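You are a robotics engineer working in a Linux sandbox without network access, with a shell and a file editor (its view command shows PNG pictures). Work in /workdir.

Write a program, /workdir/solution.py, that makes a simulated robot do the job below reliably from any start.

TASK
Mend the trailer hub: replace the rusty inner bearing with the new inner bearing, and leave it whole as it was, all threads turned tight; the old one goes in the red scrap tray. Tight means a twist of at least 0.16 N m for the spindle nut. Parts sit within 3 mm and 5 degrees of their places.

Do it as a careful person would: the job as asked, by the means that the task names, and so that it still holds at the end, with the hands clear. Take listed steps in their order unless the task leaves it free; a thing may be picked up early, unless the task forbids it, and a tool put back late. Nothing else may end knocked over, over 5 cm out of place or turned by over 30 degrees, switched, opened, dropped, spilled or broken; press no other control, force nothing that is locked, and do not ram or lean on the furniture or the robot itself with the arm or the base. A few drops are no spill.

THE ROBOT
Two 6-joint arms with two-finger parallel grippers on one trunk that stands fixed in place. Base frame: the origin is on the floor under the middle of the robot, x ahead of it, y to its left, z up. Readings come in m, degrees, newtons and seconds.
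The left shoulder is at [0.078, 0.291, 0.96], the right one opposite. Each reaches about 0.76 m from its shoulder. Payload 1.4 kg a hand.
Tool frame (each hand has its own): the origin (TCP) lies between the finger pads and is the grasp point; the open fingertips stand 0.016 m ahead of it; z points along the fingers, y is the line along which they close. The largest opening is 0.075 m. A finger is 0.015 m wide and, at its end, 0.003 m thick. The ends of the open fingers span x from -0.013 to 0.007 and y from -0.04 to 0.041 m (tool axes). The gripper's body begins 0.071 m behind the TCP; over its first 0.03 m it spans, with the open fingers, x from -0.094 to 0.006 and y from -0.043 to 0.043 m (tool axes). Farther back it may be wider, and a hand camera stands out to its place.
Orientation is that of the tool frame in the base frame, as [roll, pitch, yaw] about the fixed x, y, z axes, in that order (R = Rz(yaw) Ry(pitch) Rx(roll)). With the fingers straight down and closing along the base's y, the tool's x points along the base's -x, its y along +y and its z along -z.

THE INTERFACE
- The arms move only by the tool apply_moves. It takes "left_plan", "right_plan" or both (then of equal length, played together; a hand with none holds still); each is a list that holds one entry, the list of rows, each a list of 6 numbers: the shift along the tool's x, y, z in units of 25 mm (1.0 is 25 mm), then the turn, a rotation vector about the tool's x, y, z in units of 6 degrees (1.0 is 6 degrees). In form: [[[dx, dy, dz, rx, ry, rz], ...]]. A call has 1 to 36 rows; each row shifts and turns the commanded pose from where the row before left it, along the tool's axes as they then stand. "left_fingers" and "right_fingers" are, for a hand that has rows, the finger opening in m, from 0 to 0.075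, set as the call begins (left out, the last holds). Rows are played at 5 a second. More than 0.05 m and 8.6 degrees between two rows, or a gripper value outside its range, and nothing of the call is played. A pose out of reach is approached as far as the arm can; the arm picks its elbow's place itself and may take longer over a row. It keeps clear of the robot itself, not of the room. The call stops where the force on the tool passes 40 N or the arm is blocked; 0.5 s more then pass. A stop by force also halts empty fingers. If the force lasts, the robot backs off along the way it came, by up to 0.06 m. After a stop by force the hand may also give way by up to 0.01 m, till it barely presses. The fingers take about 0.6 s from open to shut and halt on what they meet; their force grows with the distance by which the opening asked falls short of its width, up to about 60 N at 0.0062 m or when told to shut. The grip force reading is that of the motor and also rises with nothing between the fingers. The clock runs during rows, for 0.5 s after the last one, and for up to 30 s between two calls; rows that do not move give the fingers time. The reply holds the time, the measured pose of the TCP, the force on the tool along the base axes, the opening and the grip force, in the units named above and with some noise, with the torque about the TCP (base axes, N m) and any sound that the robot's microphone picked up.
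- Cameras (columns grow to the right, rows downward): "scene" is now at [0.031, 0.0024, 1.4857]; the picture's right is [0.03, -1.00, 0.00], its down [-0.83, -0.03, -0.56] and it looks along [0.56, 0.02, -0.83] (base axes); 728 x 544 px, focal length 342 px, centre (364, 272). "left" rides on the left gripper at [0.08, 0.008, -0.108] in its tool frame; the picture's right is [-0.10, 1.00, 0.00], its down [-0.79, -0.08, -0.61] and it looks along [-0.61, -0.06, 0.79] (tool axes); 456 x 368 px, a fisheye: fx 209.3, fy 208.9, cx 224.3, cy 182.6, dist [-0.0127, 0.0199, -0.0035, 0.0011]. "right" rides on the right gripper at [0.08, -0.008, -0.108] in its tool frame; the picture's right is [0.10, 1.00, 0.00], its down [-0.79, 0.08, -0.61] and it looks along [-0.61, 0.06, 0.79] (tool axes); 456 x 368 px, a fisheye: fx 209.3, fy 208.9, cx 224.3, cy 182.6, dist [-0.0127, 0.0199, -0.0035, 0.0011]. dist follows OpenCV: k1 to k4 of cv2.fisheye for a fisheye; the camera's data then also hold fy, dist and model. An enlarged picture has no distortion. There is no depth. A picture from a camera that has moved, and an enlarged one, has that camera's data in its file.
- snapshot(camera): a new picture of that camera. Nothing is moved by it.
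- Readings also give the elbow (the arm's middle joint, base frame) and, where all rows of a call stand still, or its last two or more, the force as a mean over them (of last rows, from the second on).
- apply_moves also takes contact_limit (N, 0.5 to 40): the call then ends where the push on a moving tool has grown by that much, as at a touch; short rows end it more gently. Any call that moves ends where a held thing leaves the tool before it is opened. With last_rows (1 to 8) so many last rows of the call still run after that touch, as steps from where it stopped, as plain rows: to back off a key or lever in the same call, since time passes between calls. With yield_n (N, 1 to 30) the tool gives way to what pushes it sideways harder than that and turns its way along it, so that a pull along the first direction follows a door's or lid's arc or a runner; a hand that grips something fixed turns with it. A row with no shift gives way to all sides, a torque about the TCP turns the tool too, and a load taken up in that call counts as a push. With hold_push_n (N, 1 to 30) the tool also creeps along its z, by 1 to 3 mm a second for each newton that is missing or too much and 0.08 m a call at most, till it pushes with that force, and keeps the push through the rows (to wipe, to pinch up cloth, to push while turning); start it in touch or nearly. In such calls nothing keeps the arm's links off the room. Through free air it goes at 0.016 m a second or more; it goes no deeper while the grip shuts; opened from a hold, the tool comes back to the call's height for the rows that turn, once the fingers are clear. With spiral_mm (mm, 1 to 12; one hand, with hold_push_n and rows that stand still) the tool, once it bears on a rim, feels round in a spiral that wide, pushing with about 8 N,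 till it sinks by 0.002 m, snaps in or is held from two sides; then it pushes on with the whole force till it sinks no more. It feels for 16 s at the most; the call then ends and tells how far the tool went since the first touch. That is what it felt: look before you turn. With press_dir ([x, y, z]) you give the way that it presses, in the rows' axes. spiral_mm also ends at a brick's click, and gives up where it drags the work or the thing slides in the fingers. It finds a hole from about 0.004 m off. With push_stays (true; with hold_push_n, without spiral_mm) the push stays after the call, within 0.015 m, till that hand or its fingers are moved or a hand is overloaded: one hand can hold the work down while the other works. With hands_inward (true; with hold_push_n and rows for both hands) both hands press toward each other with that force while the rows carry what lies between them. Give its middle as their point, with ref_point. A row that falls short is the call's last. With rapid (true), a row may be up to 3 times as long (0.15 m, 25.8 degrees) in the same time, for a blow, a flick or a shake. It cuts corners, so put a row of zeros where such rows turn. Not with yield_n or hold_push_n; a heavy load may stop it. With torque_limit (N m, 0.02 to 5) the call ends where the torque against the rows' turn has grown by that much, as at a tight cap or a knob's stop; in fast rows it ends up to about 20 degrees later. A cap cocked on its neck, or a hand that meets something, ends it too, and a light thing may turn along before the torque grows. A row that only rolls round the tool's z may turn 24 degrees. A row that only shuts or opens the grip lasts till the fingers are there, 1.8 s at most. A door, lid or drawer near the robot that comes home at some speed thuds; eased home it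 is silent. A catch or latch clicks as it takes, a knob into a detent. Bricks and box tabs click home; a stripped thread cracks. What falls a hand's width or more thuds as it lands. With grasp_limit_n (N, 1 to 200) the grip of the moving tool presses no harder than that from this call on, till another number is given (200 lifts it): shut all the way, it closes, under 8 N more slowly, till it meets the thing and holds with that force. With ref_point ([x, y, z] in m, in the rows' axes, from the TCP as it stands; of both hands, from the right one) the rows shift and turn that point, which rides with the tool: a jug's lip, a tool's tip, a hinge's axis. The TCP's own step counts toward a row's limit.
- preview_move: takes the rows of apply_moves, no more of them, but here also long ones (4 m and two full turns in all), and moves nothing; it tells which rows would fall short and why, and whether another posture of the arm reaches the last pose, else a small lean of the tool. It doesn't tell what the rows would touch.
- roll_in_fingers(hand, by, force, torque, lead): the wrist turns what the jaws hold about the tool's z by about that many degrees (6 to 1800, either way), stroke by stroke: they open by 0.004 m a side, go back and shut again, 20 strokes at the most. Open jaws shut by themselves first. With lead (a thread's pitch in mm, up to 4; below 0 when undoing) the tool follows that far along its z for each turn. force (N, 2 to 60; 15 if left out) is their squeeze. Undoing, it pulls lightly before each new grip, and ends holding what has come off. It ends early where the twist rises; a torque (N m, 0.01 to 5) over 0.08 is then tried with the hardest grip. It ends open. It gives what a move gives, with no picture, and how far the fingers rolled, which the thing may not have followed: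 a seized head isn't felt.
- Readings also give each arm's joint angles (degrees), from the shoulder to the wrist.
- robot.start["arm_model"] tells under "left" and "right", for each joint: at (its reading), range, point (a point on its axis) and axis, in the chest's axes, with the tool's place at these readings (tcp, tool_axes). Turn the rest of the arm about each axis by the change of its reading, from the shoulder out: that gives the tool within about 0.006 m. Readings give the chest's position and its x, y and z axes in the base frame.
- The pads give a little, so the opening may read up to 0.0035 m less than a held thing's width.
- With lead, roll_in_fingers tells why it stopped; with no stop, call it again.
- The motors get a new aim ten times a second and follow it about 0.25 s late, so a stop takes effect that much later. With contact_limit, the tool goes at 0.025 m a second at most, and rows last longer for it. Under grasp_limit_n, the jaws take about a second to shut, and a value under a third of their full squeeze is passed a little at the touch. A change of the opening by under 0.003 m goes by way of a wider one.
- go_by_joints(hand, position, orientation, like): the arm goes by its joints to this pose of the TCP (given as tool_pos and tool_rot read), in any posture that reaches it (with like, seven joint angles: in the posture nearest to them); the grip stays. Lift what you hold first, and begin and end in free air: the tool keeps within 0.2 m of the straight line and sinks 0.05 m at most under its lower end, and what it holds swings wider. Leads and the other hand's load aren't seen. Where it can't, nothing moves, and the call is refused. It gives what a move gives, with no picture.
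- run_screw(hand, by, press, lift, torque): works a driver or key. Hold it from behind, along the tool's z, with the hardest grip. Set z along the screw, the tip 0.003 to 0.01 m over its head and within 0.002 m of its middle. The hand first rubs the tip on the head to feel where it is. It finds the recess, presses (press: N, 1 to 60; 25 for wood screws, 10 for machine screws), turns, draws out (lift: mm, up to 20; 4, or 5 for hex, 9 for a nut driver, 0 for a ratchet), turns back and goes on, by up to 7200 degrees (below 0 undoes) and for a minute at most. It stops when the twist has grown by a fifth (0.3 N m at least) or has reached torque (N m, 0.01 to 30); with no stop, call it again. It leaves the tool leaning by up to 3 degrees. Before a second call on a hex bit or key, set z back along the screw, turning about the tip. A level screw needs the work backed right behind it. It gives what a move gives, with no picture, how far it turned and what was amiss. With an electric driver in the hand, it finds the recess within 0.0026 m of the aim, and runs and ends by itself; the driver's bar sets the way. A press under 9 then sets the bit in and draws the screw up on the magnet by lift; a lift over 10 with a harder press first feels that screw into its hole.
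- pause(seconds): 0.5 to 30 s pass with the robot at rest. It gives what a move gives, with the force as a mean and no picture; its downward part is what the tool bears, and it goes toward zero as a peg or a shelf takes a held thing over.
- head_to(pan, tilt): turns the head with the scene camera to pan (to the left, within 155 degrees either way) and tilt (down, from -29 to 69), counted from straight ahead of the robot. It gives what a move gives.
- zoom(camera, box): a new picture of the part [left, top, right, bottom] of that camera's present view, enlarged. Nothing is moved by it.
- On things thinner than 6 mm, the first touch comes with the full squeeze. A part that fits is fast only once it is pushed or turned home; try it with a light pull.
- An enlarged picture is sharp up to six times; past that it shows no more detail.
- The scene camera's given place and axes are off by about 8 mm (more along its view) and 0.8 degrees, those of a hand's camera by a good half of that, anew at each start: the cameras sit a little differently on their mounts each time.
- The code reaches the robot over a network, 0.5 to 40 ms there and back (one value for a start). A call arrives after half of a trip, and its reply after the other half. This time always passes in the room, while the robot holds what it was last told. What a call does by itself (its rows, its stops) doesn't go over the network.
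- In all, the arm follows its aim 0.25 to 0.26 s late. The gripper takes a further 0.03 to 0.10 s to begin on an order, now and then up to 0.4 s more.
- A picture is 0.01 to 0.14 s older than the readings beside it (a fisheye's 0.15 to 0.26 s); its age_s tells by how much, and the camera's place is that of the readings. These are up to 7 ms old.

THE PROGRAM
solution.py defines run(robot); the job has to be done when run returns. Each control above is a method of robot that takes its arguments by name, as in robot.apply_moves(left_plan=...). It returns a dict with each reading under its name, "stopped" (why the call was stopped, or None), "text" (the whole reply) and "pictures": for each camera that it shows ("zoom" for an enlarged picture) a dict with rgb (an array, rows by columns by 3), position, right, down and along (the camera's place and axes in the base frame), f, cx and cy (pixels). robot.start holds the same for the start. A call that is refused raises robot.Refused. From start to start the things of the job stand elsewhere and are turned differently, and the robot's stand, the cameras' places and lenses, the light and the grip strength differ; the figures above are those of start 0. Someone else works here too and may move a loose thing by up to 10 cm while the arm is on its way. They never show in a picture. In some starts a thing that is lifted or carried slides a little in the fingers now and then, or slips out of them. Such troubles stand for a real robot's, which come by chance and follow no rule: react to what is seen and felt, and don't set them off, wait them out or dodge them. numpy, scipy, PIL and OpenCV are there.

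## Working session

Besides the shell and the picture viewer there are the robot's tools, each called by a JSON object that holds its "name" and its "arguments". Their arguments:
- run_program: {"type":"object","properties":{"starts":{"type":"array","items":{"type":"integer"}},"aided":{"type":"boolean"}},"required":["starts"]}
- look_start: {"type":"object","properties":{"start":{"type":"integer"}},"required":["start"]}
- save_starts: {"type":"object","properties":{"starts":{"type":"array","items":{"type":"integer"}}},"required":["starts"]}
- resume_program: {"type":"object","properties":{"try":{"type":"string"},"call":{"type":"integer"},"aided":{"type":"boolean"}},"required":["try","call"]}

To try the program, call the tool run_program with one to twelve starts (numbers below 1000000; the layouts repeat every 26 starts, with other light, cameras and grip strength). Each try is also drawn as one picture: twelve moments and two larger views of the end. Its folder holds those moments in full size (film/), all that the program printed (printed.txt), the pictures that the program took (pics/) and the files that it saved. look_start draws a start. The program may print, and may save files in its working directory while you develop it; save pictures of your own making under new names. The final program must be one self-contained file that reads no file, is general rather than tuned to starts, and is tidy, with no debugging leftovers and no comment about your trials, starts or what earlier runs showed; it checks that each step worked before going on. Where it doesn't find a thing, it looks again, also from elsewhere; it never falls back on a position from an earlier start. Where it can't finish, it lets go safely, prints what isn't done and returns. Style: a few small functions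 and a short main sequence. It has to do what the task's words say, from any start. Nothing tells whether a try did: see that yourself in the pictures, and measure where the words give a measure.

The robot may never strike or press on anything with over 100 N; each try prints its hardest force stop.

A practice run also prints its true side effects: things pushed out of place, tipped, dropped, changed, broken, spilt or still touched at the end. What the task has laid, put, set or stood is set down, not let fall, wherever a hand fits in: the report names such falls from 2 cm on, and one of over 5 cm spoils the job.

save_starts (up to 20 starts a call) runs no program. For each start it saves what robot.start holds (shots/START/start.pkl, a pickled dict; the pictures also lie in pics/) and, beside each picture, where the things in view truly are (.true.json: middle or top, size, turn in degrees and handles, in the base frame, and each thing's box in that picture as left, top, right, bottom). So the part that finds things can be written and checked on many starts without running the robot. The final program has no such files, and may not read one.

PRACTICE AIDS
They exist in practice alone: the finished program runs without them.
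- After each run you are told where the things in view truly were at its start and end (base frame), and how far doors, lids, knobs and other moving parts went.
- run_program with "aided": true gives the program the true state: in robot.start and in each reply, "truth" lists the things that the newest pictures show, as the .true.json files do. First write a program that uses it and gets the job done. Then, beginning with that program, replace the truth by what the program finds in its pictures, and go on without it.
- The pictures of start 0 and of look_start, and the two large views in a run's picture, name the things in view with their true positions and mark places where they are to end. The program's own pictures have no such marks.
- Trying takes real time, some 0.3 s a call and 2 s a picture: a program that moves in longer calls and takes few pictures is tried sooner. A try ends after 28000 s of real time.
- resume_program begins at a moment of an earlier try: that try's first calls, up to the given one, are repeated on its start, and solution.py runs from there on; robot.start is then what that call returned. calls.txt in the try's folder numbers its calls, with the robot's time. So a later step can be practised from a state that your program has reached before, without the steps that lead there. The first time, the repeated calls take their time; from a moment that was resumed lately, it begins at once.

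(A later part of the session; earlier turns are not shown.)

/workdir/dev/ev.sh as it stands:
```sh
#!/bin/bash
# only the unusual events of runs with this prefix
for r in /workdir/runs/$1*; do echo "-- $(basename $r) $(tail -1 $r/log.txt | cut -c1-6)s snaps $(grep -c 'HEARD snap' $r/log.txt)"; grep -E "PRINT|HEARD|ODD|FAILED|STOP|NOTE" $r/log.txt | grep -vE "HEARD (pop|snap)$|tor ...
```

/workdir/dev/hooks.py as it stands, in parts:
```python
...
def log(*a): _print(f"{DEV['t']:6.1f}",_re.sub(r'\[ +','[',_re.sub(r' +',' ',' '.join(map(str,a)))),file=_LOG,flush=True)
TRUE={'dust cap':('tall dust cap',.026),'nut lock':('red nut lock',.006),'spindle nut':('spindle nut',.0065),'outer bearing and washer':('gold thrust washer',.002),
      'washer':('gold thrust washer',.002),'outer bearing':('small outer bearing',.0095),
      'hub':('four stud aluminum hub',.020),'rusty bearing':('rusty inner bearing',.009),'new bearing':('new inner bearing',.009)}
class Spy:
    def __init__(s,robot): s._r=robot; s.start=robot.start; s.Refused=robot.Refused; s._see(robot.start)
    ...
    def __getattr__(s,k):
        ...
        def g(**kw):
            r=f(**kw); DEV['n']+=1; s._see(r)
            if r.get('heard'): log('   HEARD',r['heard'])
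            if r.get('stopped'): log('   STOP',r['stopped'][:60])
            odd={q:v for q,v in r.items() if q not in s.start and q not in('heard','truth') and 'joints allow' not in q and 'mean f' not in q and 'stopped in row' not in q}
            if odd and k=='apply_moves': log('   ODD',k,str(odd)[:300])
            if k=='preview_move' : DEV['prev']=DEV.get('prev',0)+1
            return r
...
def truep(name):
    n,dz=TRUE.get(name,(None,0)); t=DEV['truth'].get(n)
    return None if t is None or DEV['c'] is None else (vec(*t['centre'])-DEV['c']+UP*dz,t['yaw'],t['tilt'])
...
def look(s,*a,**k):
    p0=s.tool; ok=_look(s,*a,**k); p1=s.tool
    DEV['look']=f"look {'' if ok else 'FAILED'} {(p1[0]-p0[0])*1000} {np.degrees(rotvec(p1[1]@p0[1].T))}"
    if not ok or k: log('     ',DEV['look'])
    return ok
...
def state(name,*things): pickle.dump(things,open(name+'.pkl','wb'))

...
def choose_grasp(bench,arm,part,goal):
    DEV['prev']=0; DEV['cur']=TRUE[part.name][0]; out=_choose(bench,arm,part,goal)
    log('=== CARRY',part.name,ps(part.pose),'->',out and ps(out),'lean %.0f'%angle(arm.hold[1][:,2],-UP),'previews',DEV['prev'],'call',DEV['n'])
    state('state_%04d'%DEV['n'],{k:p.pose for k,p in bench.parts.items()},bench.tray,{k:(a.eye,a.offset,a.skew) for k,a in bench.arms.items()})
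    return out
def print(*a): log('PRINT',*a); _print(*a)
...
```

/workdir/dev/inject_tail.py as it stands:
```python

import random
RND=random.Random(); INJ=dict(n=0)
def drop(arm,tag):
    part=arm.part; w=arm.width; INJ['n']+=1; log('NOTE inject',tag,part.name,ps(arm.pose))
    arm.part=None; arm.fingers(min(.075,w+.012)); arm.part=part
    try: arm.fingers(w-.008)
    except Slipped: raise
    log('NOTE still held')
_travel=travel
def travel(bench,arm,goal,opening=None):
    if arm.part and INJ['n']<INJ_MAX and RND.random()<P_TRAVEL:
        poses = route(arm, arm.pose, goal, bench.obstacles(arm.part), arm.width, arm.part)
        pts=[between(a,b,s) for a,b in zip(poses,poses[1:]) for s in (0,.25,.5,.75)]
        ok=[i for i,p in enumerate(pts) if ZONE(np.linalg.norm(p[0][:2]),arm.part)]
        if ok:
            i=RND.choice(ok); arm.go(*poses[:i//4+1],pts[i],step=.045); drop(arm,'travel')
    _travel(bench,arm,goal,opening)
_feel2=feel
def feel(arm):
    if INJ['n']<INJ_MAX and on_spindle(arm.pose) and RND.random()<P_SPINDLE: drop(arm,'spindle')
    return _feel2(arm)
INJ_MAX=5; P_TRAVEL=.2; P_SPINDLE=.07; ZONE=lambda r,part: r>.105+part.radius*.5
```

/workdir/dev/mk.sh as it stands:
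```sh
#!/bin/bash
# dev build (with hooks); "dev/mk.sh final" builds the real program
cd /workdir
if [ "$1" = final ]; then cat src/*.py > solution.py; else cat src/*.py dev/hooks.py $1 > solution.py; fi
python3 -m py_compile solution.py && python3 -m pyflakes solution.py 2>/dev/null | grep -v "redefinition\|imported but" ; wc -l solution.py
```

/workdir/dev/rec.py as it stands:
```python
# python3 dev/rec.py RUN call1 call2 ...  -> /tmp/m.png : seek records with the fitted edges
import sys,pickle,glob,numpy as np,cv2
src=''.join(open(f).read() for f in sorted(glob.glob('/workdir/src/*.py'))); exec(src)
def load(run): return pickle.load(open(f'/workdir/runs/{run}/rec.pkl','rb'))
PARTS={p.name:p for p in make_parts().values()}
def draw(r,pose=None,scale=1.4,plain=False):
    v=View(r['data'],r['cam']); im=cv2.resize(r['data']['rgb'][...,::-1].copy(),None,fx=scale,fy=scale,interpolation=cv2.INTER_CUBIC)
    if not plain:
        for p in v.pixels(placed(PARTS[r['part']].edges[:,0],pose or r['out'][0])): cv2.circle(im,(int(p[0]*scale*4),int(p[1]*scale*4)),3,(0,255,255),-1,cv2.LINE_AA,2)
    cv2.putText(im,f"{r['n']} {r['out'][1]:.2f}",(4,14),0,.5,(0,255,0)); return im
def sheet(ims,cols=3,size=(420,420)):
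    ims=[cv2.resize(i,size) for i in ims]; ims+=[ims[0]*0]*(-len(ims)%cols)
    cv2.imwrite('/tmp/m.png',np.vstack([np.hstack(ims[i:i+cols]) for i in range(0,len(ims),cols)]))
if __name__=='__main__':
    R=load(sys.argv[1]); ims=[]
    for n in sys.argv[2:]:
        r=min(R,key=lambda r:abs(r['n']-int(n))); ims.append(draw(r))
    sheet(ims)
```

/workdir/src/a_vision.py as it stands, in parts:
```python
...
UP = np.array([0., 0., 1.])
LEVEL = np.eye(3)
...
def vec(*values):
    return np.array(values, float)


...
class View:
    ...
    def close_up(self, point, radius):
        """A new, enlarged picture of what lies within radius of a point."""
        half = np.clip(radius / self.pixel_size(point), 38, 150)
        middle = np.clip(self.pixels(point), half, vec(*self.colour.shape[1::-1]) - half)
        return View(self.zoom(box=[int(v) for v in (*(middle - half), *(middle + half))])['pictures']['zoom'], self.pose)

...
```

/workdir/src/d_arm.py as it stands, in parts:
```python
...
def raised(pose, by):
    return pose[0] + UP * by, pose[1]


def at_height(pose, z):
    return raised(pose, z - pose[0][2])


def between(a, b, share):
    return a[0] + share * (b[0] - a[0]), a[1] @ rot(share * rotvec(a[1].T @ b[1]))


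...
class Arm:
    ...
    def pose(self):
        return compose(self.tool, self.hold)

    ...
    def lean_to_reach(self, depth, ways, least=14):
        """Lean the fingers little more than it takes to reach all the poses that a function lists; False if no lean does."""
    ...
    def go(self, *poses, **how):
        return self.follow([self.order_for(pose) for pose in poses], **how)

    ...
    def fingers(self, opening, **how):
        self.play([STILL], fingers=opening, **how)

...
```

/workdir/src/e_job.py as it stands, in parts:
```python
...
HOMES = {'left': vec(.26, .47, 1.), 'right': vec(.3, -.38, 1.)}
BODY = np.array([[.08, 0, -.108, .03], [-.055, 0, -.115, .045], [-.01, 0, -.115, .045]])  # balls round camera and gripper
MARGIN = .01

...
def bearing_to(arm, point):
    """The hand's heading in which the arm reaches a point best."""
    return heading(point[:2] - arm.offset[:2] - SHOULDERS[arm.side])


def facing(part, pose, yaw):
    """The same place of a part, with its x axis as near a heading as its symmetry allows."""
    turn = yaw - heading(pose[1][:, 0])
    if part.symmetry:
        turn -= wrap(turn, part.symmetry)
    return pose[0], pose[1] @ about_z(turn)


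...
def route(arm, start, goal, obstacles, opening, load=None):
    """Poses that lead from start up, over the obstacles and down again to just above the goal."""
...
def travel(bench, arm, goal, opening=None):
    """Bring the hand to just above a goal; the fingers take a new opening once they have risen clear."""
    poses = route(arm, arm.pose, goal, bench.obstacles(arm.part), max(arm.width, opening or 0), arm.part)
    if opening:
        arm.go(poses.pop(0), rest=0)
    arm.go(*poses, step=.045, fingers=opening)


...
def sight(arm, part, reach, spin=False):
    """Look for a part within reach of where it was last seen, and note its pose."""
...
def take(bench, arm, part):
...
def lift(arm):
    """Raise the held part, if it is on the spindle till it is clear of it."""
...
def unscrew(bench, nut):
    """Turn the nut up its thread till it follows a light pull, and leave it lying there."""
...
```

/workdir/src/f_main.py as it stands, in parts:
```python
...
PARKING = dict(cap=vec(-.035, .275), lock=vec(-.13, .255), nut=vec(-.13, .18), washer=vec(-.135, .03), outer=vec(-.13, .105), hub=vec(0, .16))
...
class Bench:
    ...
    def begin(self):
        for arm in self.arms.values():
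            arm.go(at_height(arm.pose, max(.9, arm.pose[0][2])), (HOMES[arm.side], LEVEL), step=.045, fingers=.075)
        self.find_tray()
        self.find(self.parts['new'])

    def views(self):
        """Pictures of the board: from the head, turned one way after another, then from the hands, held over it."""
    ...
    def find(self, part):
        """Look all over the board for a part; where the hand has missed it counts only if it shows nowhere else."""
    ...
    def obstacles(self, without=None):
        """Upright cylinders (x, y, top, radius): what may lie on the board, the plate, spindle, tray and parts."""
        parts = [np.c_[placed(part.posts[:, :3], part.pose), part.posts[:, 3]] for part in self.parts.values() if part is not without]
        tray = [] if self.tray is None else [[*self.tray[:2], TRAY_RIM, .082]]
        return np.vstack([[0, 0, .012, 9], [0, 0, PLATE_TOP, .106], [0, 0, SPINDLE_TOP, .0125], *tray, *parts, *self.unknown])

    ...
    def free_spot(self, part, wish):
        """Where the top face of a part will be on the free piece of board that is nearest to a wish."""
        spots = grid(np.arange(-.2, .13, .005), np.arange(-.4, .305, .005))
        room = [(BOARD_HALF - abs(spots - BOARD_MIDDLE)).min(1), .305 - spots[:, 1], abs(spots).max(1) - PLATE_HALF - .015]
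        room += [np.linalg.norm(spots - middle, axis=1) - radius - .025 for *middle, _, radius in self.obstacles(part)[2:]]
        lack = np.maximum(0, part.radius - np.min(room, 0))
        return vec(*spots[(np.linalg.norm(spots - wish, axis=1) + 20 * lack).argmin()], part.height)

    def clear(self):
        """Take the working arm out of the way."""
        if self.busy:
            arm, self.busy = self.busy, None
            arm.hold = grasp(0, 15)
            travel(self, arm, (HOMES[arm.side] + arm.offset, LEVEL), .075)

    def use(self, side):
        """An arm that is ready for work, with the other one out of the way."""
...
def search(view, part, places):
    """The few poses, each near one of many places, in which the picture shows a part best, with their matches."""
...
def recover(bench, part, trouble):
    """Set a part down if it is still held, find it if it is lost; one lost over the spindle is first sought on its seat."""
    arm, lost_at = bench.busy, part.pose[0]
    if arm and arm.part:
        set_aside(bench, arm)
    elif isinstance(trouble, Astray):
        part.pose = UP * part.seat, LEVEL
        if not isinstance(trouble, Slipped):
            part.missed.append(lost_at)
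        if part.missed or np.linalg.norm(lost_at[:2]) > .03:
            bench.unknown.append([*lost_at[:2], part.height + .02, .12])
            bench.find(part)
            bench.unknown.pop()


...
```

```bash
cd /workdir; dev/ev.sh 035 140 40; grep -B3 -A10 "left arm: stopped" runs/035_start81/log.txt | sed 's/lag.*Tz//;s/| look.*//' | cut -c1-120
```

```text
-- 035_start81  781.3s snaps 2
  25.0 NOTE inject travel dust cap [-34.7 254.8 73.2] y17 
  27.1 PRINT the dust cap slipped from the fingers
  27.8  STOP stopped in row 1 (left hand): the held thing left the tool; 
  27.8 NOTE find dust cap [0. 0. 120.] y0  true (([-33., 247., 53.]), -65.0, 0)
  27.8 PRINT left arm: stopped in row 1 (left hand): the held thing left the tool; the commanded pose is now the measured one
  31.2 PRINT the dust cap is not where it was
  36.8 NOTE find dust cap [-36.3 246.8 53.2] y0  true (([-33., 247., 53.]), -65.0, 0)
  69.6 NOTE inject travel nut lock [-180.8 208.6 81.8] y56 
  71.4 PRINT the nut lock slipped from the fingers
  76.2 NOTE find nut lock [-183.1 201.8 11.5] y0  true (([-180., 202., 12.]), -19.0, 0)
  82.8 PRINT the nut lock is not where it was
  88.0 NOTE find nut lock [-182.4 202.3 10.3] y0  true (([-180., 202., 12.]), -19.0, 0)
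 297.5  STOP stopped in row 9 (left hand): the held thing left the tool; 
 297.5 PRINT the washer slipped from the fingers
 302.3 NOTE find washer [-138.1 33.4 4.3] y-0  true (([-135., 34., 4.]), -86.0, 0)
 314.7 NOTE inject travel washer [-133.6 29.2 27. ] y-17 
 316.6 PRINT the washer slipped from the fingers
 321.4 NOTE find washer [-137.3 29.9 4.7] y-0  true (([-134., 30., 4.]), -86.0, 0)
 349.9 NOTE inject spindle outer bearing [-0.8 0.5 139.5] y-16 
 351.7 PRINT the outer bearing slipped from the fingers
 383.0 NOTE inject travel hub [25.4 -147.6 77.9] y-0 
 384.9 PRINT the hub slipped from the fingers
 391.3 NOTE find hub [20.5 -144.2 56.5] y-0  true (([24., -144., 53.]), -90.0, 0)
  27.8  STOP stopped in row 1 (left hand): the held thing left the tool; 
  27.8 #41 l 1r [-30.7 255. 54.4] y17 t[-2.9 -0.6]  -0.01 w 0.049 0.0 
  27.8 NOTE find dust cap [0. 0. 120.] y0 t[0. 0.] true (array([-33., 247., 53.]), -65.0, 0)
  27.8 PRINT left arm: stopped in row 1 (left hand): the held thing left the tool; the commanded pose is now the measure
  27.8 === CARRY dust cap [0. 0. 120.] y-15 t[0. 0.] -> [-170. 150. 53.] y4 t[0. 0.] lean 17 previews 2 call 43
  28.5 #44 l 1r [-31.5 254.1 103.3] y17 t[-0.8 0.2]  -0.02 w 0.046 0.1 
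  31.2 #45 l 11r [0.3 -1.6 152.9] y-15 t[-0.1 0.1]  0.03 w 0.0731 0.1 
  31.2  see dust 0.29 [-12.9 11.5 119.8] y-15 t[0.1 -0.2] | err [20.1 -235.5 66.8] y-65 t0 
  31.2 PRINT the dust cap is not where it was
  32.1 #48 l 1r [-0.4 -2. 139.6] y-15 t[-2. 0.6]  0.0 w 0.0731 0.0 
  35.8 #49 l 16r [-280.1 310.5 253.3] y-0 t[-0. -0.5]  0.02 w 0.0731 0.0 
  36.8  see dust 0.63 [-35.5 247.4 52.1] y0 t[-0.6 0. ] | err [-2.5 0.4 -0.9] y-65 t0 | 
  36.8  see dust 0.94 [-36.3 246.8 53.2] y0 t[-0.5 0.1] | err [-3.3 -0.2 0.2] y-65 t0 | 
  36.8 NOTE find dust cap [-36.3 246.8 53.2] y0 t[0. 0.] true (array([-33., 247., 53.]), -65.0, 0)
```

```bash
cd /workdir; grep -B7 "lock is not where" runs/035_start81/log.txt | sed 's/lag.*Tz//' | cut -c1-170; grep -A5 " 88.0 === CARRY" runs/035_start81/log.txt | sed 's/lag.*Tz//' | cut -c1-170; cat runs/03[125]*/log.txt | grep " see " | grep "look" | python3 -c "
import sys,re,collections,numpy as np
S=collections.defaultdict(list)
for l in sys.stdin:
    m=re.search(r'see (.{3,5}) (\d\.\d\d).*err \[([^\]]*)\]',l)
    if m: S[m[1]].append((float(m[2]),np.linalg.norm([float(x) for x in m[3].split()])))
for k,v in S.items():
    v=np.array(v); g=v[v[:,1]<5]; print(k,len(v),'score pct',np.percentile(g[:,0],[0,2,50]).round(2),'err pct',np.percentile(g[:,1],[50,95]).round(1),'bad',v[v[:,1]>=5].round(2).tolist()[:5])
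"
```

```text
  76.2 NOTE find nut lock [-183.1 201.8 11.5] y0 t[0. 0.] true (array([-180., 202., 12.]), -19.0, 0)
  76.2 === CARRY nut lock [-183.1 201.8 11.5] y74 t[0. 0.] -> [-185. 215. 12.] y57 t[0. 0.] lean 17 previews 2 call 116
  78.1 #117 l 1r [-279.7 306. 259. ] y0 t[1.8 -0. ]  0.07 w 0.0746 0.2 
  81.0 #118 l 12r [-184.9 204. 92.9] y74 t[-0.1 0.2]  -0.03 w 0.0446 0.0 
  81.0  see nut l 0.58 [-180.6 203.7 9.4] y74 t[-0.6 -0.4] | err [-0.6 1.7 -2.6] y-19 t0 | look [0.2 -4.2 0.2] [-1.1 -0.5 -0.2]
  82.8 #121 l 4r [-180.5 204.1 21.4] y75 t[0.2 0.1]  -0.02 w 0.0446 0.0 
  82.8  see nut l 0.29 [-179.9 206.8 7.6] y74 t[-1.1 -0.8] | err [0.1 4.8 -4.4] y-19 t0 | look [0.9 0.4 0.7] [-0.1 0.1 0.3]
  82.8 PRINT the nut lock is not where it was
  88.0 === CARRY nut lock [-182.4 202.3 10.3] y55 t[0. 0.] -> [-185. 215. 12.] y58 t[0. 0.] lean 17 previews 2 call 132
  89.9 #133 l 1r [-277.8 305. 262.7] y0 t[1.7 -0.7]  0.04 w 0.0746 0.2 
  92.8 #134 l 12r [-182.8 201.4 69.6] y55 t[0.3 0.4]  0.0 w 0.0446 0.0 
  92.8  see nut l 0.97 [-180.5 202. 10.7] y55 t[-0.4 -0.3] | err [-0.5 0. -1.3] y-19 t0 | look [-0.8 -1.6 0. ] [0.1 0.1 0.2]
  94.4 #137 l 3r [-178.3 203.5 22.5] y56 t[-0.6 0. ]  0.03 w 0.0446 0.7 
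  94.4  see nut l 0.86 [-179.3 202.3 10.7] y55 t[-0.3 -0.4] | err [0.7 0.3 -1.3] y-19 t0 | look [1.8 -0.9 0.1] [0.1 0. -0.7]
dust 267 score pct [0.58 0.6  0.76] err pct [0.9 4.4] bad [[0.79, 8.21], [0.79, 7.88], [0.79, 7.06], [0.84, 7.11], [0.85, 6.66]]
nut l 245 score pct [0.58 0.73 0.81] err pct [1.3 3.4] bad [[0.83, 5.97], [0.81, 5.04], [0.92, 6.21], [0.8, 7.07], [0.11, 98.94]]
spind 283 score pct [0.48 0.52 0.71] err pct [1.3 2.1] bad []
washe 255 score pct [0.59 0.6  0.86] err pct [0.8 1.9] bad []
outer 219 score pct [0.39 0.43 0.76] err pct [1.2 2.6] bad [[0.77, 7.7]]
hub 228 score pct [0.46 0.48 0.56] err pct [1.3 2. ] bad [[0.52, 8.66]]
rusty 134 score pct [0.36 0.38 0.61] err pct [0.9 2.5] bad []
new b 120 score pct [0.55 0.56 0.84] err pct [1.  3.4] bad []
```

```bash
cd /workdir; python3 dev/rec.py 035_start81 120 123 139; python3 -c "
import cv2; im=cv2.imread('/tmp/m.png'); cv2.imwrite('/tmp/m.png',cv2.resize(im,None,fx=.7,fy=.7))"
```

```text
(no output)
```

View /tmp/m.png

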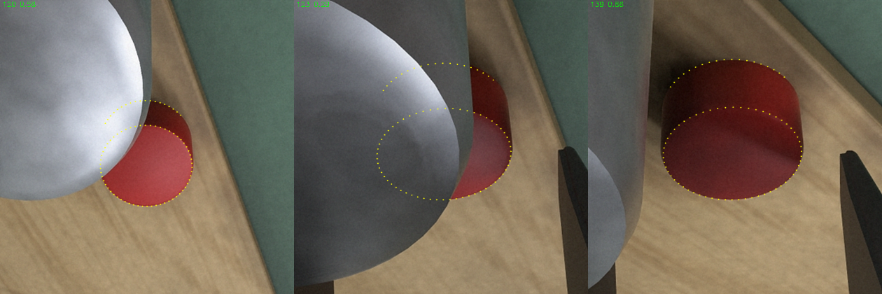

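```bash
cd /workdir; python3 - <<'E'
def sub(p,a,b):
    s=open(p).read(); assert s.count(a)==1,(p,a,s.count(a)); open(p,'w').write(s.replace(a,b))
sub('src/e_job.py','''BODY = np.array([[.08, 0, -.108, .03], [-.055, 0, -.115, .045], [-.01, 0, -.115, .045]])  # balls round camera and gripper
''','''# Balls (x, y, z, radius) in the tool frame round the gripper's body, the camera and its line of sight.
BODY = np.array([[-.055, 0, -.115, .045], [-.01, 0, -.115, .045], [.08, 0, -.108, .03], [.05, 0, -.06, .008], [.028, 0, -.025, .008]])
''')
sub('src/f_main.py','''            bench.unknown.append([*lost_at[:2], part.height + .02, .12])
            bench.find(part)
            bench.unknown.pop()
''','''            if arm:
                arm.go(at_height(arm.pose, max(arm.pose[0][2], part.height + .05)), fingers=part.opening)
            bench.find(part)
''')
E
sed -n '/^def recover/,/^def bring/p' src/f_main.py; dev/mk.sh dev/inject_tail.py
```

```text
def recover(bench, part, trouble):
    """Set a part down if it is still held, find it if it is lost; one lost over the spindle is first sought on its seat."""
    arm, lost_at = bench.busy, part.pose[0]
    if arm and arm.part:
        set_aside(bench, arm)
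    elif isinstance(trouble, Astray):
        part.pose = UP * part.seat, LEVEL
        if not isinstance(trouble, Slipped):
            part.missed.append(lost_at)
        if part.missed or np.linalg.norm(lost_at[:2]) > .03:
            if arm:
                arm.go(at_height(arm.pose, max(arm.pose[0][2], part.height + .05)), fingers=part.opening)
            bench.find(part)


def bring(bench, part, place):
1200 solution.py
```

{"name": "run_program", "arguments": {"starts": [79,83,13,14,15,17], "aided": true}}

```text
start 79: the program ran to its end; ended at 803 s after 948 calls; force stops 1, the hardest at 43 N; side effects: none; picture: runs/036_start79/film.png
truly, at the start (base frame, m): new inner bearing middle [0.558, -0.084, 0.758], turned 45.0 degrees; four stud aluminum hub middle [0.49, 0.115, 0.805], turned -90.0 degrees; tall dust cap middle [0.49, 0.115, 0.843], turned -90.0 degrees; scrap top [0.407, -0.088, 0.753], turned 77.0 degrees; red scrap tray middle [0.407, -0.088, 0.761], turned 77.0 degrees; hub job board middle [0.455, 0.115, 0.748], turned -90.0 degrees; spindle stand middle [0.49, 0.115, 0.805], turned -90.0 degrees
truly, at the end (base frame, m): four stud aluminum hub middle [0.49, 0.116, 0.805], turned -86.0 degrees; tall dust cap middle [0.49, 0.116, 0.843], turned -90.0 degrees; rusty inner bearing middle [0.411, -0.086, 0.762], turned -116.0 degrees; scrap top [0.411, -0.094, 0.753], turned 75.0 degrees; red scrap tray middle [0.411, -0.094, 0.761], turned 75.0 degrees
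the outer bearing slipped from the fingers
the rusty bearing slipped from the fingers
left arm: stopped in row 4 (left hand): the force on the tool passed its limit at 43 N (the readings are from after the stop); the commanded pose is now the measured one
the spindle nut slipped from the fingers
the spindle nut is not where it was
the nut lock slipped from the fingers
the nut lock slipped from the fingers

start 83: the program ran to its end; ended at 762 s after 895 calls; force stops 0; side effects: none; picture: runs/036_start83/film.png
truly, at the start (base frame, m): new inner bearing middle [0.429, 0.031, 0.758], turned 49.0 degrees; four stud aluminum hub middle [0.54, 0.165, 0.805], turned -90.0 degrees; tall dust cap middle [0.54, 0.165, 0.843], turned -90.0 degrees; scrap top [0.566, -0.048, 0.753], turned 178.0 degrees; hub job board middle [0.505, 0.165, 0.748], turned -90.0 degrees; spindle stand middle [0.54, 0.165, 0.805], turned -90.0 degrees; red scrap tray middle [0.566, -0.048, 0.761], turned 178.0 degrees
truly, at the end (base frame, m): four stud aluminum hub middle [0.539, 0.165, 0.805], turned -89.0 degrees; tall dust cap middle [0.539, 0.165, 0.843], turned -90.0 degrees; rusty inner bearing middle [0.57, -0.05, 0.762], turned -110.0 degrees; scrap top [0.566, -0.049, 0.753], turned 178.0 degrees
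truly, parts that move: window handle turns from 0 (shut) to 90 (open) degrees: 0 at the start, 0 to 0 on the way, 0 at the end
the spindle nut slipped from the fingers
the hub slipped from the fingers
the hub is not where it was
the outer bearing slipped from the fingers
the washer slipped from the fingers
the washer slipped from the fingers

start 13: the program ran to its end; ended at 48 s after 96 calls; force stops 0; side effects: none; picture: runs/036_start13/film.png
truly, at the start (base frame, m): new inner bearing middle [0.58, 0.045, 0.758], turned 7.0 degrees; four stud aluminum hub middle [0.49, 0.165, 0.805], turned -90.0 degrees; tall dust cap middle [0.49, 0.165, 0.843], turned -90.0 degrees; scrap top [0.385, -0.125, 0.753], turned -90.0 degrees; red scrap tray middle [0.385, -0.125, 0.761], turned -90.0 degrees
truly, at the end (base frame, m): new inner bearing middle [0.58, 0.045, 0.758], turned 7.0 degrees; four stud aluminum hub middle [0.489, 0.165, 0.805], turned -90.0 degrees; tall dust cap middle [0.497, 0.164, 0.848], turned -89.0 degrees; scrap top [0.385, -0.125, 0.753], turned -90.0 degrees; red scrap tray middle [0.385, -0.125, 0.761], turned -90.0 degrees; hub job board middle [0.455, 0.165, 0.748], turned -90.0 degrees; spindle stand middle [0.49, 0.165, 0.805], turned -90.0 degrees
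the dust cap slipped from the fingers
the dust cap is not where it was
Not finished: the dust cap is out of reach

start 14: the program ran to its end; ended at 831 s after 1020 calls; force stops 2, the hardest at 46 N; side effects: none; picture: runs/036_start14/film.png
truly, at the start (base frame, m): new inner bearing middle [0.542, 0.035, 0.758], turned -29.0 degrees; four stud aluminum hub middle [0.54, 0.165, 0.805], turned -90.0 degrees; tall dust cap middle [0.54, 0.165, 0.843], turned -90.0 degrees; scrap top [0.435, -0.125, 0.753], turned -90.0 degrees; red scrap tray middle [0.435, -0.125, 0.761], turned -90.0 degrees
truly, at the end (base frame, m): four stud aluminum hub middle [0.54, 0.166, 0.805], turned -90.0 degrees; tall dust cap middle [0.54, 0.166, 0.843], turned -91.0 degrees; rusty inner bearing middle [0.435, -0.126, 0.762], turned -125.0 degrees; scrap top [0.435, -0.125, 0.753], turned -90.0 degrees; red scrap tray middle [0.435, -0.125, 0.761], turned -90.0 degrees
the dust cap slipped from the fingers
the dust cap slipped from the fingers
the spindle nut slipped from the fingers
the washer slipped from the fingers
no grip on the washer
the washer is not where it was
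the washer is not where it was
left arm: stopped in row 1 (left hand): the force on the tool passed its limit at 46 N (the readings are from after the stop); the commanded pose is now the measured one
left arm: stopped in row 1 (left hand): the force on the tool passed its limit at 44 N (the readings are from after the stop); the commanded pose is now the measured one
the new bearing slipped from the fingers

start 15: the program ran to its end; ended at 737 s after 840 calls; force stops 0; side effects: none; picture: runs/036_start15/film.png
truly, at the start (base frame, m): new inner bearing middle [0.521, 0.01, 0.758], turned -153.0 degrees; four stud aluminum hub middle [0.44, 0.165, 0.805], turned -90.0 degrees; tall dust cap middle [0.44, 0.165, 0.843], turned -90.0 degrees; scrap top [0.335, -0.125, 0.753], turned -90.0 degrees; red scrap tray middle [0.335, -0.125, 0.761], turned -90.0 degrees; spindle stand middle [0.44, 0.165, 0.805], turned -90.0 degrees; hub job board middle [0.405, 0.165, 0.748], turned -90.0 degrees
truly, at the end (base frame, m): four stud aluminum hub middle [0.44, 0.166, 0.805], turned -90.0 degrees; tall dust cap middle [0.44, 0.166, 0.843], turned -90.0 degrees; rusty inner bearing middle [0.334, -0.127, 0.762], turned -129.0 degrees; scrap top [0.335, -0.125, 0.753], turned -90.0 degrees; red scrap tray middle [0.335, -0.125, 0.761], turned -90.0 degrees; hub job board middle [0.405, 0.165, 0.748], turned -90.0 degrees; spindle stand middle [0.44, 0.165, 0.805], turned -90.0 degrees
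the dust cap slipped from the fingers
the dust cap slipped from the fingers
the spindle nut slipped from the fingers
the spindle nut slipped from the fingers
the new bearing slipped from the fingers

start 17: the program ran to its end; ended at 720 s after 816 calls; force stops 0; side effects: none; picture: runs/036_start17/film.png
truly, at the start (base frame, m): new inner bearing middle [0.518, -0.083, 0.758], turned 131.0 degrees; four stud aluminum hub middle [0.49, 0.115, 0.805], turned -90.0 degrees; tall dust cap middle [0.49, 0.115, 0.843], turned -90.0 degrees; scrap top [0.387, -0.105, 0.753], turned 73.0 degrees; red scrap tray middle [0.387, -0.105, 0.761], turned 73.0 degrees; hub job board middle [0.455, 0.115, 0.748], turned -90.0 degrees; spindle stand middle [0.49, 0.115, 0.805], turned -90.0 degrees
truly, at the end (base frame, m): four stud aluminum hub middle [0.49, 0.115, 0.805], turned -90.0 degrees; tall dust cap middle [0.49, 0.115, 0.843], turned -90.0 degrees; rusty inner bearing middle [0.389, -0.1, 0.762], turned -117.0 degrees; scrap top [0.387, -0.105, 0.753], turned 73.0 degrees; red scrap tray middle [0.387, -0.105, 0.761], turned 73.0 degrees
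the outer bearing slipped from the fingers
the outer bearing slipped from the fingers
the outer bearing slipped from the fingers
```

```bash
cd /workdir; dev/ev.sh 036 125 40 | grep -v "slipped from\|NOTE feel True"
```

```text
-- 036_start13   48.1s snaps 0
  20.7 NOTE inject spindle dust cap [0. 0.4 175.9] y-16 
  25.6 PRINT the dust cap is not where it was
  32.2 NOTE find dust cap [183.4 -35.4 46.6] y0  true (([7., -1., 125.]), -89.0, 13)
  45.4 PRINT Not finished: the dust cap is out of reach
-- 036_start14  831.5s snaps 2
  24.6 NOTE inject travel dust cap [-34.7 260.6 75.7] y18 
  31.8 NOTE find dust cap [-35.5 264.4 51.9] y-0  true (([-33., 264., 53.]), -58.0, 0)
  44.2 NOTE inject travel dust cap [-34.2 262.6 75.4] y18 
  51.6 NOTE find dust cap [-36.5 264.4 52.9] y0  true (([-33., 264., 53.]), -58.0, 0)
 259.3 NOTE inject travel spindle nut [-107.2 145. 35.9] y-3 
 266.3 NOTE find spindle nut [-103. 145.1 12. ] y-12  true (([-101. , 145. , 12.5]), -3.0, 0)
 293.8 NOTE inject spindle washer [1.7 2. 127.1] y-15 
 317.9 PRINT no grip on the washer
 324.3 NOTE find washer [-9.4 45.1 59.7] y-0  true (([-11., 43., 67.]), 122.0, 165)
 331.7 PRINT the washer is not where it was
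 338.2 NOTE find washer [-11.3 44.1 61.9] y0  true (([-11., 43., 67.]), 122.0, 165)
 345.6 PRINT the washer is not where it was
 352.2 NOTE find washer [-7.7 46.2 60.1] y0  true (([-9., 44., 66.]), 121.0, 166)
 363.7  STOP stopped in row 1 (left hand): the force on the tool passed i
 363.7  ODD apply_moves {'stops so far': '1, the hardest at 46 N'}
 363.7 PRINT left arm: stopped in row 1 (left hand): the force on the tool passed its limit at 46 N (the readings are from af
 364.6  ODD apply_moves {'stops so far': '1, the hardest at 46 N'}
 365.9  ODD apply_moves {'stops so far': '1, the hardest at 46 N'}
 367.6  ODD apply_moves {'stops so far': '1, the hardest at 46 N'}
 368.9  ODD apply_moves {'stops so far': '1, the hardest at 46 N'}
 369.7  ODD apply_moves {'stops so far': '1, the hardest at 46 N'}
 370.6  ODD apply_moves {'stops so far': '1, the hardest at 46 N'}
 371.6  STOP stopped in row 1 (left hand): the force on the tool passed i
 371.6  ODD apply_moves {'stops so far': '2, the hardest at 46 N'}
 371.6 PRINT left arm: stopped in row 1 (left hand): the force on the tool passed its limit at 44 N (the readings are from af
 372.4  ODD apply_moves {'stops so far': '2, the hardest at 46 N'}
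 375.9  ODD apply_moves {'stops so far': '2, the hardest at 46 N'}
 377.7  ODD apply_moves {'stops so far': '2, the hardest at 46 N'}
 378.8  ODD apply_moves {'stops so far': '2, the hardest at 46 N'}
 379.9  ODD apply_moves {'stops so far': '2, the hardest at 46 N'}
 381.4  ODD apply_moves {'stops so far': '2, the hardest at 46 N'}
 385.8  ODD apply_moves {'stops so far': '2, the hardest at 46 N'}
 387.0  ODD apply_moves {'stops so far': '2, the hardest at 46 N'}
 388.0  ODD apply_moves {'stops so far': '2, the hardest at 46 N'}
 388.9  ODD apply_moves {'stops so far': '2, the hardest at 46 N'}
-- 036_start15  736.7s snaps 2
  24.1 NOTE inject travel dust cap [-17.9 129.8 99.9] y1 
  31.1 NOTE find dust cap [-19.4 130.2 54. ] y-0  true (([-16., 131., 53.]), -69.0, 0)
  43.6 NOTE inject travel dust cap [-34.4 275.4 76.8] y24 
  51.0 NOTE find dust cap [-37.3 278.9 53.4] y0  true (([-35., 279., 53.]), -46.0, 0)
 255.3 NOTE inject spindle spindle nut [0. -0.1 134.9] y-19 
 270.1 NOTE inject travel spindle nut [-132.8 178.8 36. ] y-0 
 277.9 NOTE find spindle nut [-131.5 181.2 12.1] y-5  true (([-130. , 181. , 12.5]), 0.0, 0)
 406.1 NOTE inject spindle new bearing [-0.7 0.3 143.5] y-19 
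-- 036_start17  719.8s snaps 2
 264.6 NOTE inject spindle outer bearing [0.2 0.5 141.1] y-23 
 277.3 NOTE inject travel outer bearing [-129.4 99.7 43.6] y-15 
 284.8 NOTE find outer bearing [-131. 97.3 16.7] y-0  true (([-130. , 97. , 18.5]), -78.0, 0)
 438.4 NOTE inject spindle outer bearing [-0.4 0.4 143.3] y-24 
 480.4 NOTE inject spindle washer [-1.3 -1.7 89.3] y-24 
 483.2 NOTE still held
 710.2 NOTE inject spindle dust cap [-1.2 0.9 117.6] y-24 
 712.9 NOTE still held
-- 036_start79  803.0s snaps 2
 265.8 NOTE inject travel outer bearing [-102.7 82.8 64.3] y-17 
 273.5 NOTE find outer bearing [-104.4 80.9 17.6] y-0  true (([-103. , 81. , 18.5]), -84.0, 0)
 336.6 NOTE inject travel rusty bearing [-46.9 -114.3 54.6] y-38 
 345.6 NOTE find rusty bearing [-46.1 -113.6 16.5] y0  true (([-45., -113., 18.]), -104.0, 0)
 356.8  STOP stopped in row 4 (left hand): the force on the tool passed i
 356.8  ODD apply_moves {'stops so far': '1, the hardest at 43 N'}
 356.8 PRINT left arm: stopped in row 4 (left hand): the force on the tool passed its limit at 43 N (the readings are from af
 357.5  ODD apply_moves {'stops so far': '1, the hardest at 43 N'}
 361.9  ODD apply_moves {'stops so far': '1, the hardest at 43 N'}
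 363.9  ODD apply_moves {'stops so far': '1, the hardest at 43 N'}
 368.2  ODD apply_moves {'stops so far': '1, the hardest at 43 N'}
 369.9  ODD apply_moves {'stops so far': '1, the hardest at 43 N'}
 371.2 NOTE moved red scrap tray [-1. -9. 0.] during rusty inner bearing
 371.2  ODD apply_moves {'stops so far': '1, the hardest at 43 N'}
 372.1  ODD apply_moves {'stops so far': '1, the hardest at 43 N'}
 373.8  ODD apply_moves {'stops so far': '1, the hardest at 43 N'}
 375.3  ODD apply_moves {'stops so far': '1, the hardest at 43 N'}
 377.6  ODD apply_moves {'stops so far': '1, the hardest at 43 N'}
 378.7  ODD apply_moves {'stops so far': '1, the hardest at 43 N'}
 379.4  ODD apply_moves {'stops so far': '1, the hardest at 43 N'}
 380.1  ODD apply_moves {'stops so far': '1, the hardest at 43 N'}
 380.9  ODD apply_moves {'stops so far': '1, the hardest at 43 N'}
 381.6  ODD apply_moves {'stops so far': '1, the hardest at 43 N'}
 382.4  ODD apply_moves {'stops so far': '1, the hardest at 43 N'}
 383.4  ODD apply_moves {'stops so far': '1, the hardest at 43 N'}
 384.4  ODD apply_moves {'stops so far': '1, the hardest at 43 N'}
 385.3  ODD apply_moves {'stops so far': '1, the hardest at 43 N'}
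 390.2  ODD apply_moves {'stops so far': '1, the hardest at 43 N'}
 392.5  ODD apply_moves {'stops so far': '1, the hardest at 43 N'}
 397.9  ODD apply_moves {'stops so far': '1, the hardest at 43 N'}
 399.6  ODD apply_moves {'stops so far': '1, the hardest at 43 N'}
 400.9  ODD apply_moves {'stops so far': '1, the hardest at 43 N'}
 402.5  ODD apply_moves {'stops so far': '1, the hardest at 43 N'}
 404.1  ODD apply_moves {'stops so far': '1, the hardest at 43 N'}
 407.3  ODD apply_moves {'stops so far': '1, the hardest at 43 N'}
 408.4  ODD apply_moves {'stops so far': '1, the hardest at 43 N'}
 409.4  ODD apply_moves {'stops so far': '1, the hardest at 43 N'}
 410.4  ODD apply_moves {'stops so far': '1, the hardest at 43 N'}
-- 036_start83  762.2s snaps 2
 218.7 NOTE inject travel spindle nut [-130.3 180.4 35.4] y0 
 225.5 NOTE find spindle nut [-130.8 180.1 12.3] y-0  true (([-128. , 180. , 12.5]), 0.0, 0)
 328.8  look FAILED [0. 0. 0.] [0. 0. 0.]
 328.8  see rusty 0.80 [29.3 -216.1 22.4] y-35  | err [-0.7 -1.1 -0.6] y-110 t1 | look FAILED [0. 0. 0.] [0. 0. 0.]
 331.0  look FAILED [0. 0. 0.] [0. 0. 0.]
 331.0  see rusty 0.81 [29.1 -217. 22.1] y-35  | err [-0.9 -2. 0.1] y-110 t0 | look FAILED [0. 0. 0.] [0. 0. 0.]
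 379.0 NOTE inject travel hub [-3. 160.5 78.2] y0 
 386.6 NOTE find hub [-10.4 162.7 55. ] y9  true (([-7., 163., 53.]), -81.0, 0)
 391.9 PRINT the hub is not where it was
 398.2 NOTE find hub [-63.5 149.3 54.2] y9  true (([-60., 149., 53.]), -81.0, 0)
 440.2 NOTE inject travel outer bearing [-116.8 93.5 43.2] y-5 
 447.9 NOTE find outer bearing [-117.9 96.2 16.3] y0  true (([-117. , 95. , 18.5]), -80.0, 0)
 482.6 NOTE inject travel washer [-121.5 28.4 49.2] y-17 
 490.2 NOTE find washer [-125.4 27.9 4.8] y-0  true (([-122., 28., 4.]), -90.0, 0)
 502.6 NOTE inject travel washer [-121.8 31.4 28.6] y-16 
 510.2 NOTE find washer [-123.9 31.5 2.8] y0  true (([-122., 31., 4.]), -90.0, 0)
```

```bash
cd /workdir; sed -i "s/and 'stopped in row' not in q}/and 'stopped in row' not in q and 'stops so far' not in q}/" dev/hooks.py; sed -i 's/grep -vE "HEARD (pop|snap)\$|/grep -vE "stops so far|HEARD (pop|snap)$|/' dev/ev.sh; rm -rf dev/src_v3; cp -r src dev/src_v3
cat > dev/collect_tail.py <<'E'

import random
def inject(bench, arm, goal, dist):
    poses = route(arm, arm.pose, goal, bench.obstacles(arm.part), arm.width, arm.part)
    way=[poses[0]]; start=poses[0][0][:2]
    for a,b in zip(poses,poses[1:]):
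        da,db=(np.linalg.norm(p[0][:2]-start) for p in (a,b))
        if db>dist: way.append(between(a,b,(dist-da)/(db-da))); break
        way.append(b)
    arm.go(*way,step=.045)
    part=arm.part; w=arm.width; arm.part=None; arm.fingers(min(.075,w+.012))
def mend(bench):
    parts = bench.parts
    bench.begin()
    rnd=random.Random(repr(bench.origin))
    for name in [*PARKING,'old']:
        part=parts[name]
        if name == 'nut': unscrew(bench, part)
        arm=bench.use('left')
        goal=choose_grasp(bench,arm,part,(bench.free_spot(part,PARKING.get(name,vec(-.1,-.2))),LEVEL))
        take(bench,arm,part); lift(arm)
        inject(bench,arm,goal,rnd.uniform(.022 if name=='cap' else .01,.08))
        arm.fingers(.075); bench.robot.pause(seconds=2); arm.look(); part.pose=(truep(part.name)[0]+UP*.02,LEVEL)
        view=next(bench.views()); T=DEV['truth'][TRUE[part.name][0]]; c=vec(*T['centre'])-DEV['c']
        log('DROP',name,c*1000,T['tilt']); part.pose=(vec(*c[:2],T['foot_top_z'][1]-.749),LEVEL)
        if abs(c[2])>.2 or abs(c[1])>.45 or abs(c[0])>.25: continue
        scene=view.close_up(vec(-.03,min((-.27,0,.27),key=lambda y:abs(y-c[1])),0),.2); hands=[]
        arm=bench.use('left')
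        for turn in (0,rnd.choice((-50,50))):
            pose=facing(parts['cap'],part.pose,bearing_to(arm,c)+turn)
            if arm.lean_to_reach(0,lambda:[[raised(pose,.05)]]):
                with suppress(Again):
                    travel(bench,arm,raised(pose,.02),.075); arm.look(); z=arm.view.close_up(c,1.15*part.radius+.025); hands.append((z.data,z.pose))
        state('set_'+name,(scene.data,scene.pose),hands,DEV['truth'][TRUE[part.name][0]],DEV['c'],{k:p.pose for k,p in parts.items()},bench.tray)
        if np.linalg.norm(c[:2])<.03 or (np.linalg.norm(c[:2])<.075 and c[2]>.05 and name not in('lock','nut','washer')): return
    bench.clear()
E
dev/mk.sh dev/collect_tail.py
```

```text
1213 solution.py
```

{"name": "run_program", "arguments": {"starts": [19], "aided": true}}

```text
start 19: the program ran to its end; ended at 348 s after 356 calls; force stops 0; side effects: none; picture: runs/037_start19/film.png
truly, at the start (base frame, m): new inner bearing middle [0.503, -0.1, 0.758], turned 144.0 degrees; four stud aluminum hub middle [0.49, 0.115, 0.805], turned -90.0 degrees; tall dust cap middle [0.49, 0.115, 0.843], turned -90.0 degrees; scrap top [0.385, -0.175, 0.753], turned -90.0 degrees; red scrap tray middle [0.385, -0.175, 0.761], turned -90.0 degrees; hub job board middle [0.455, 0.115, 0.748], turned -90.0 degrees; spindle stand middle [0.49, 0.115, 0.805], turned -90.0 degrees
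truly, at the end (base frame, m): green grease seal middle [0.489, 0.115, 0.775], turned -90.0 degrees; new inner bearing middle [0.503, -0.1, 0.758], turned 144.0 degrees; four stud aluminum hub middle [0.486, 0.126, 0.856], turned -96.0 degrees; small outer bearing middle [0.376, 0.14, 0.772], turned -177.0 degrees; gold thrust washer middle [0.375, 0.135, 0.751], turned -125.0 degrees; spindle nut middle [0.501, 0.241, 0.755], turned 97.0 degrees; red nut lock middle [0.642, 0.205, 0.746], turned -24.0 degrees; tall dust cap middle [0.648, 0.15, 0.767], turned 144.0 degrees; rusty inner bearing middle [0.489, 0.115, 0.79], turned -90.0 degrees; scrap top [0.385, -0.175, 0.753], turned -90.0 degrees; spindle stand middle [0.49, 0.115, 0.805], turned -90.0 degrees; hub job board middle [0.455, 0.115, 0.748], turned -90.0 degrees; hub leaflet middle [0.777, 0.133, 0.873], turned -79.0 degrees; red scrap tray middle [0.385, -0.175, 0.761], turned -90.0 degrees
```

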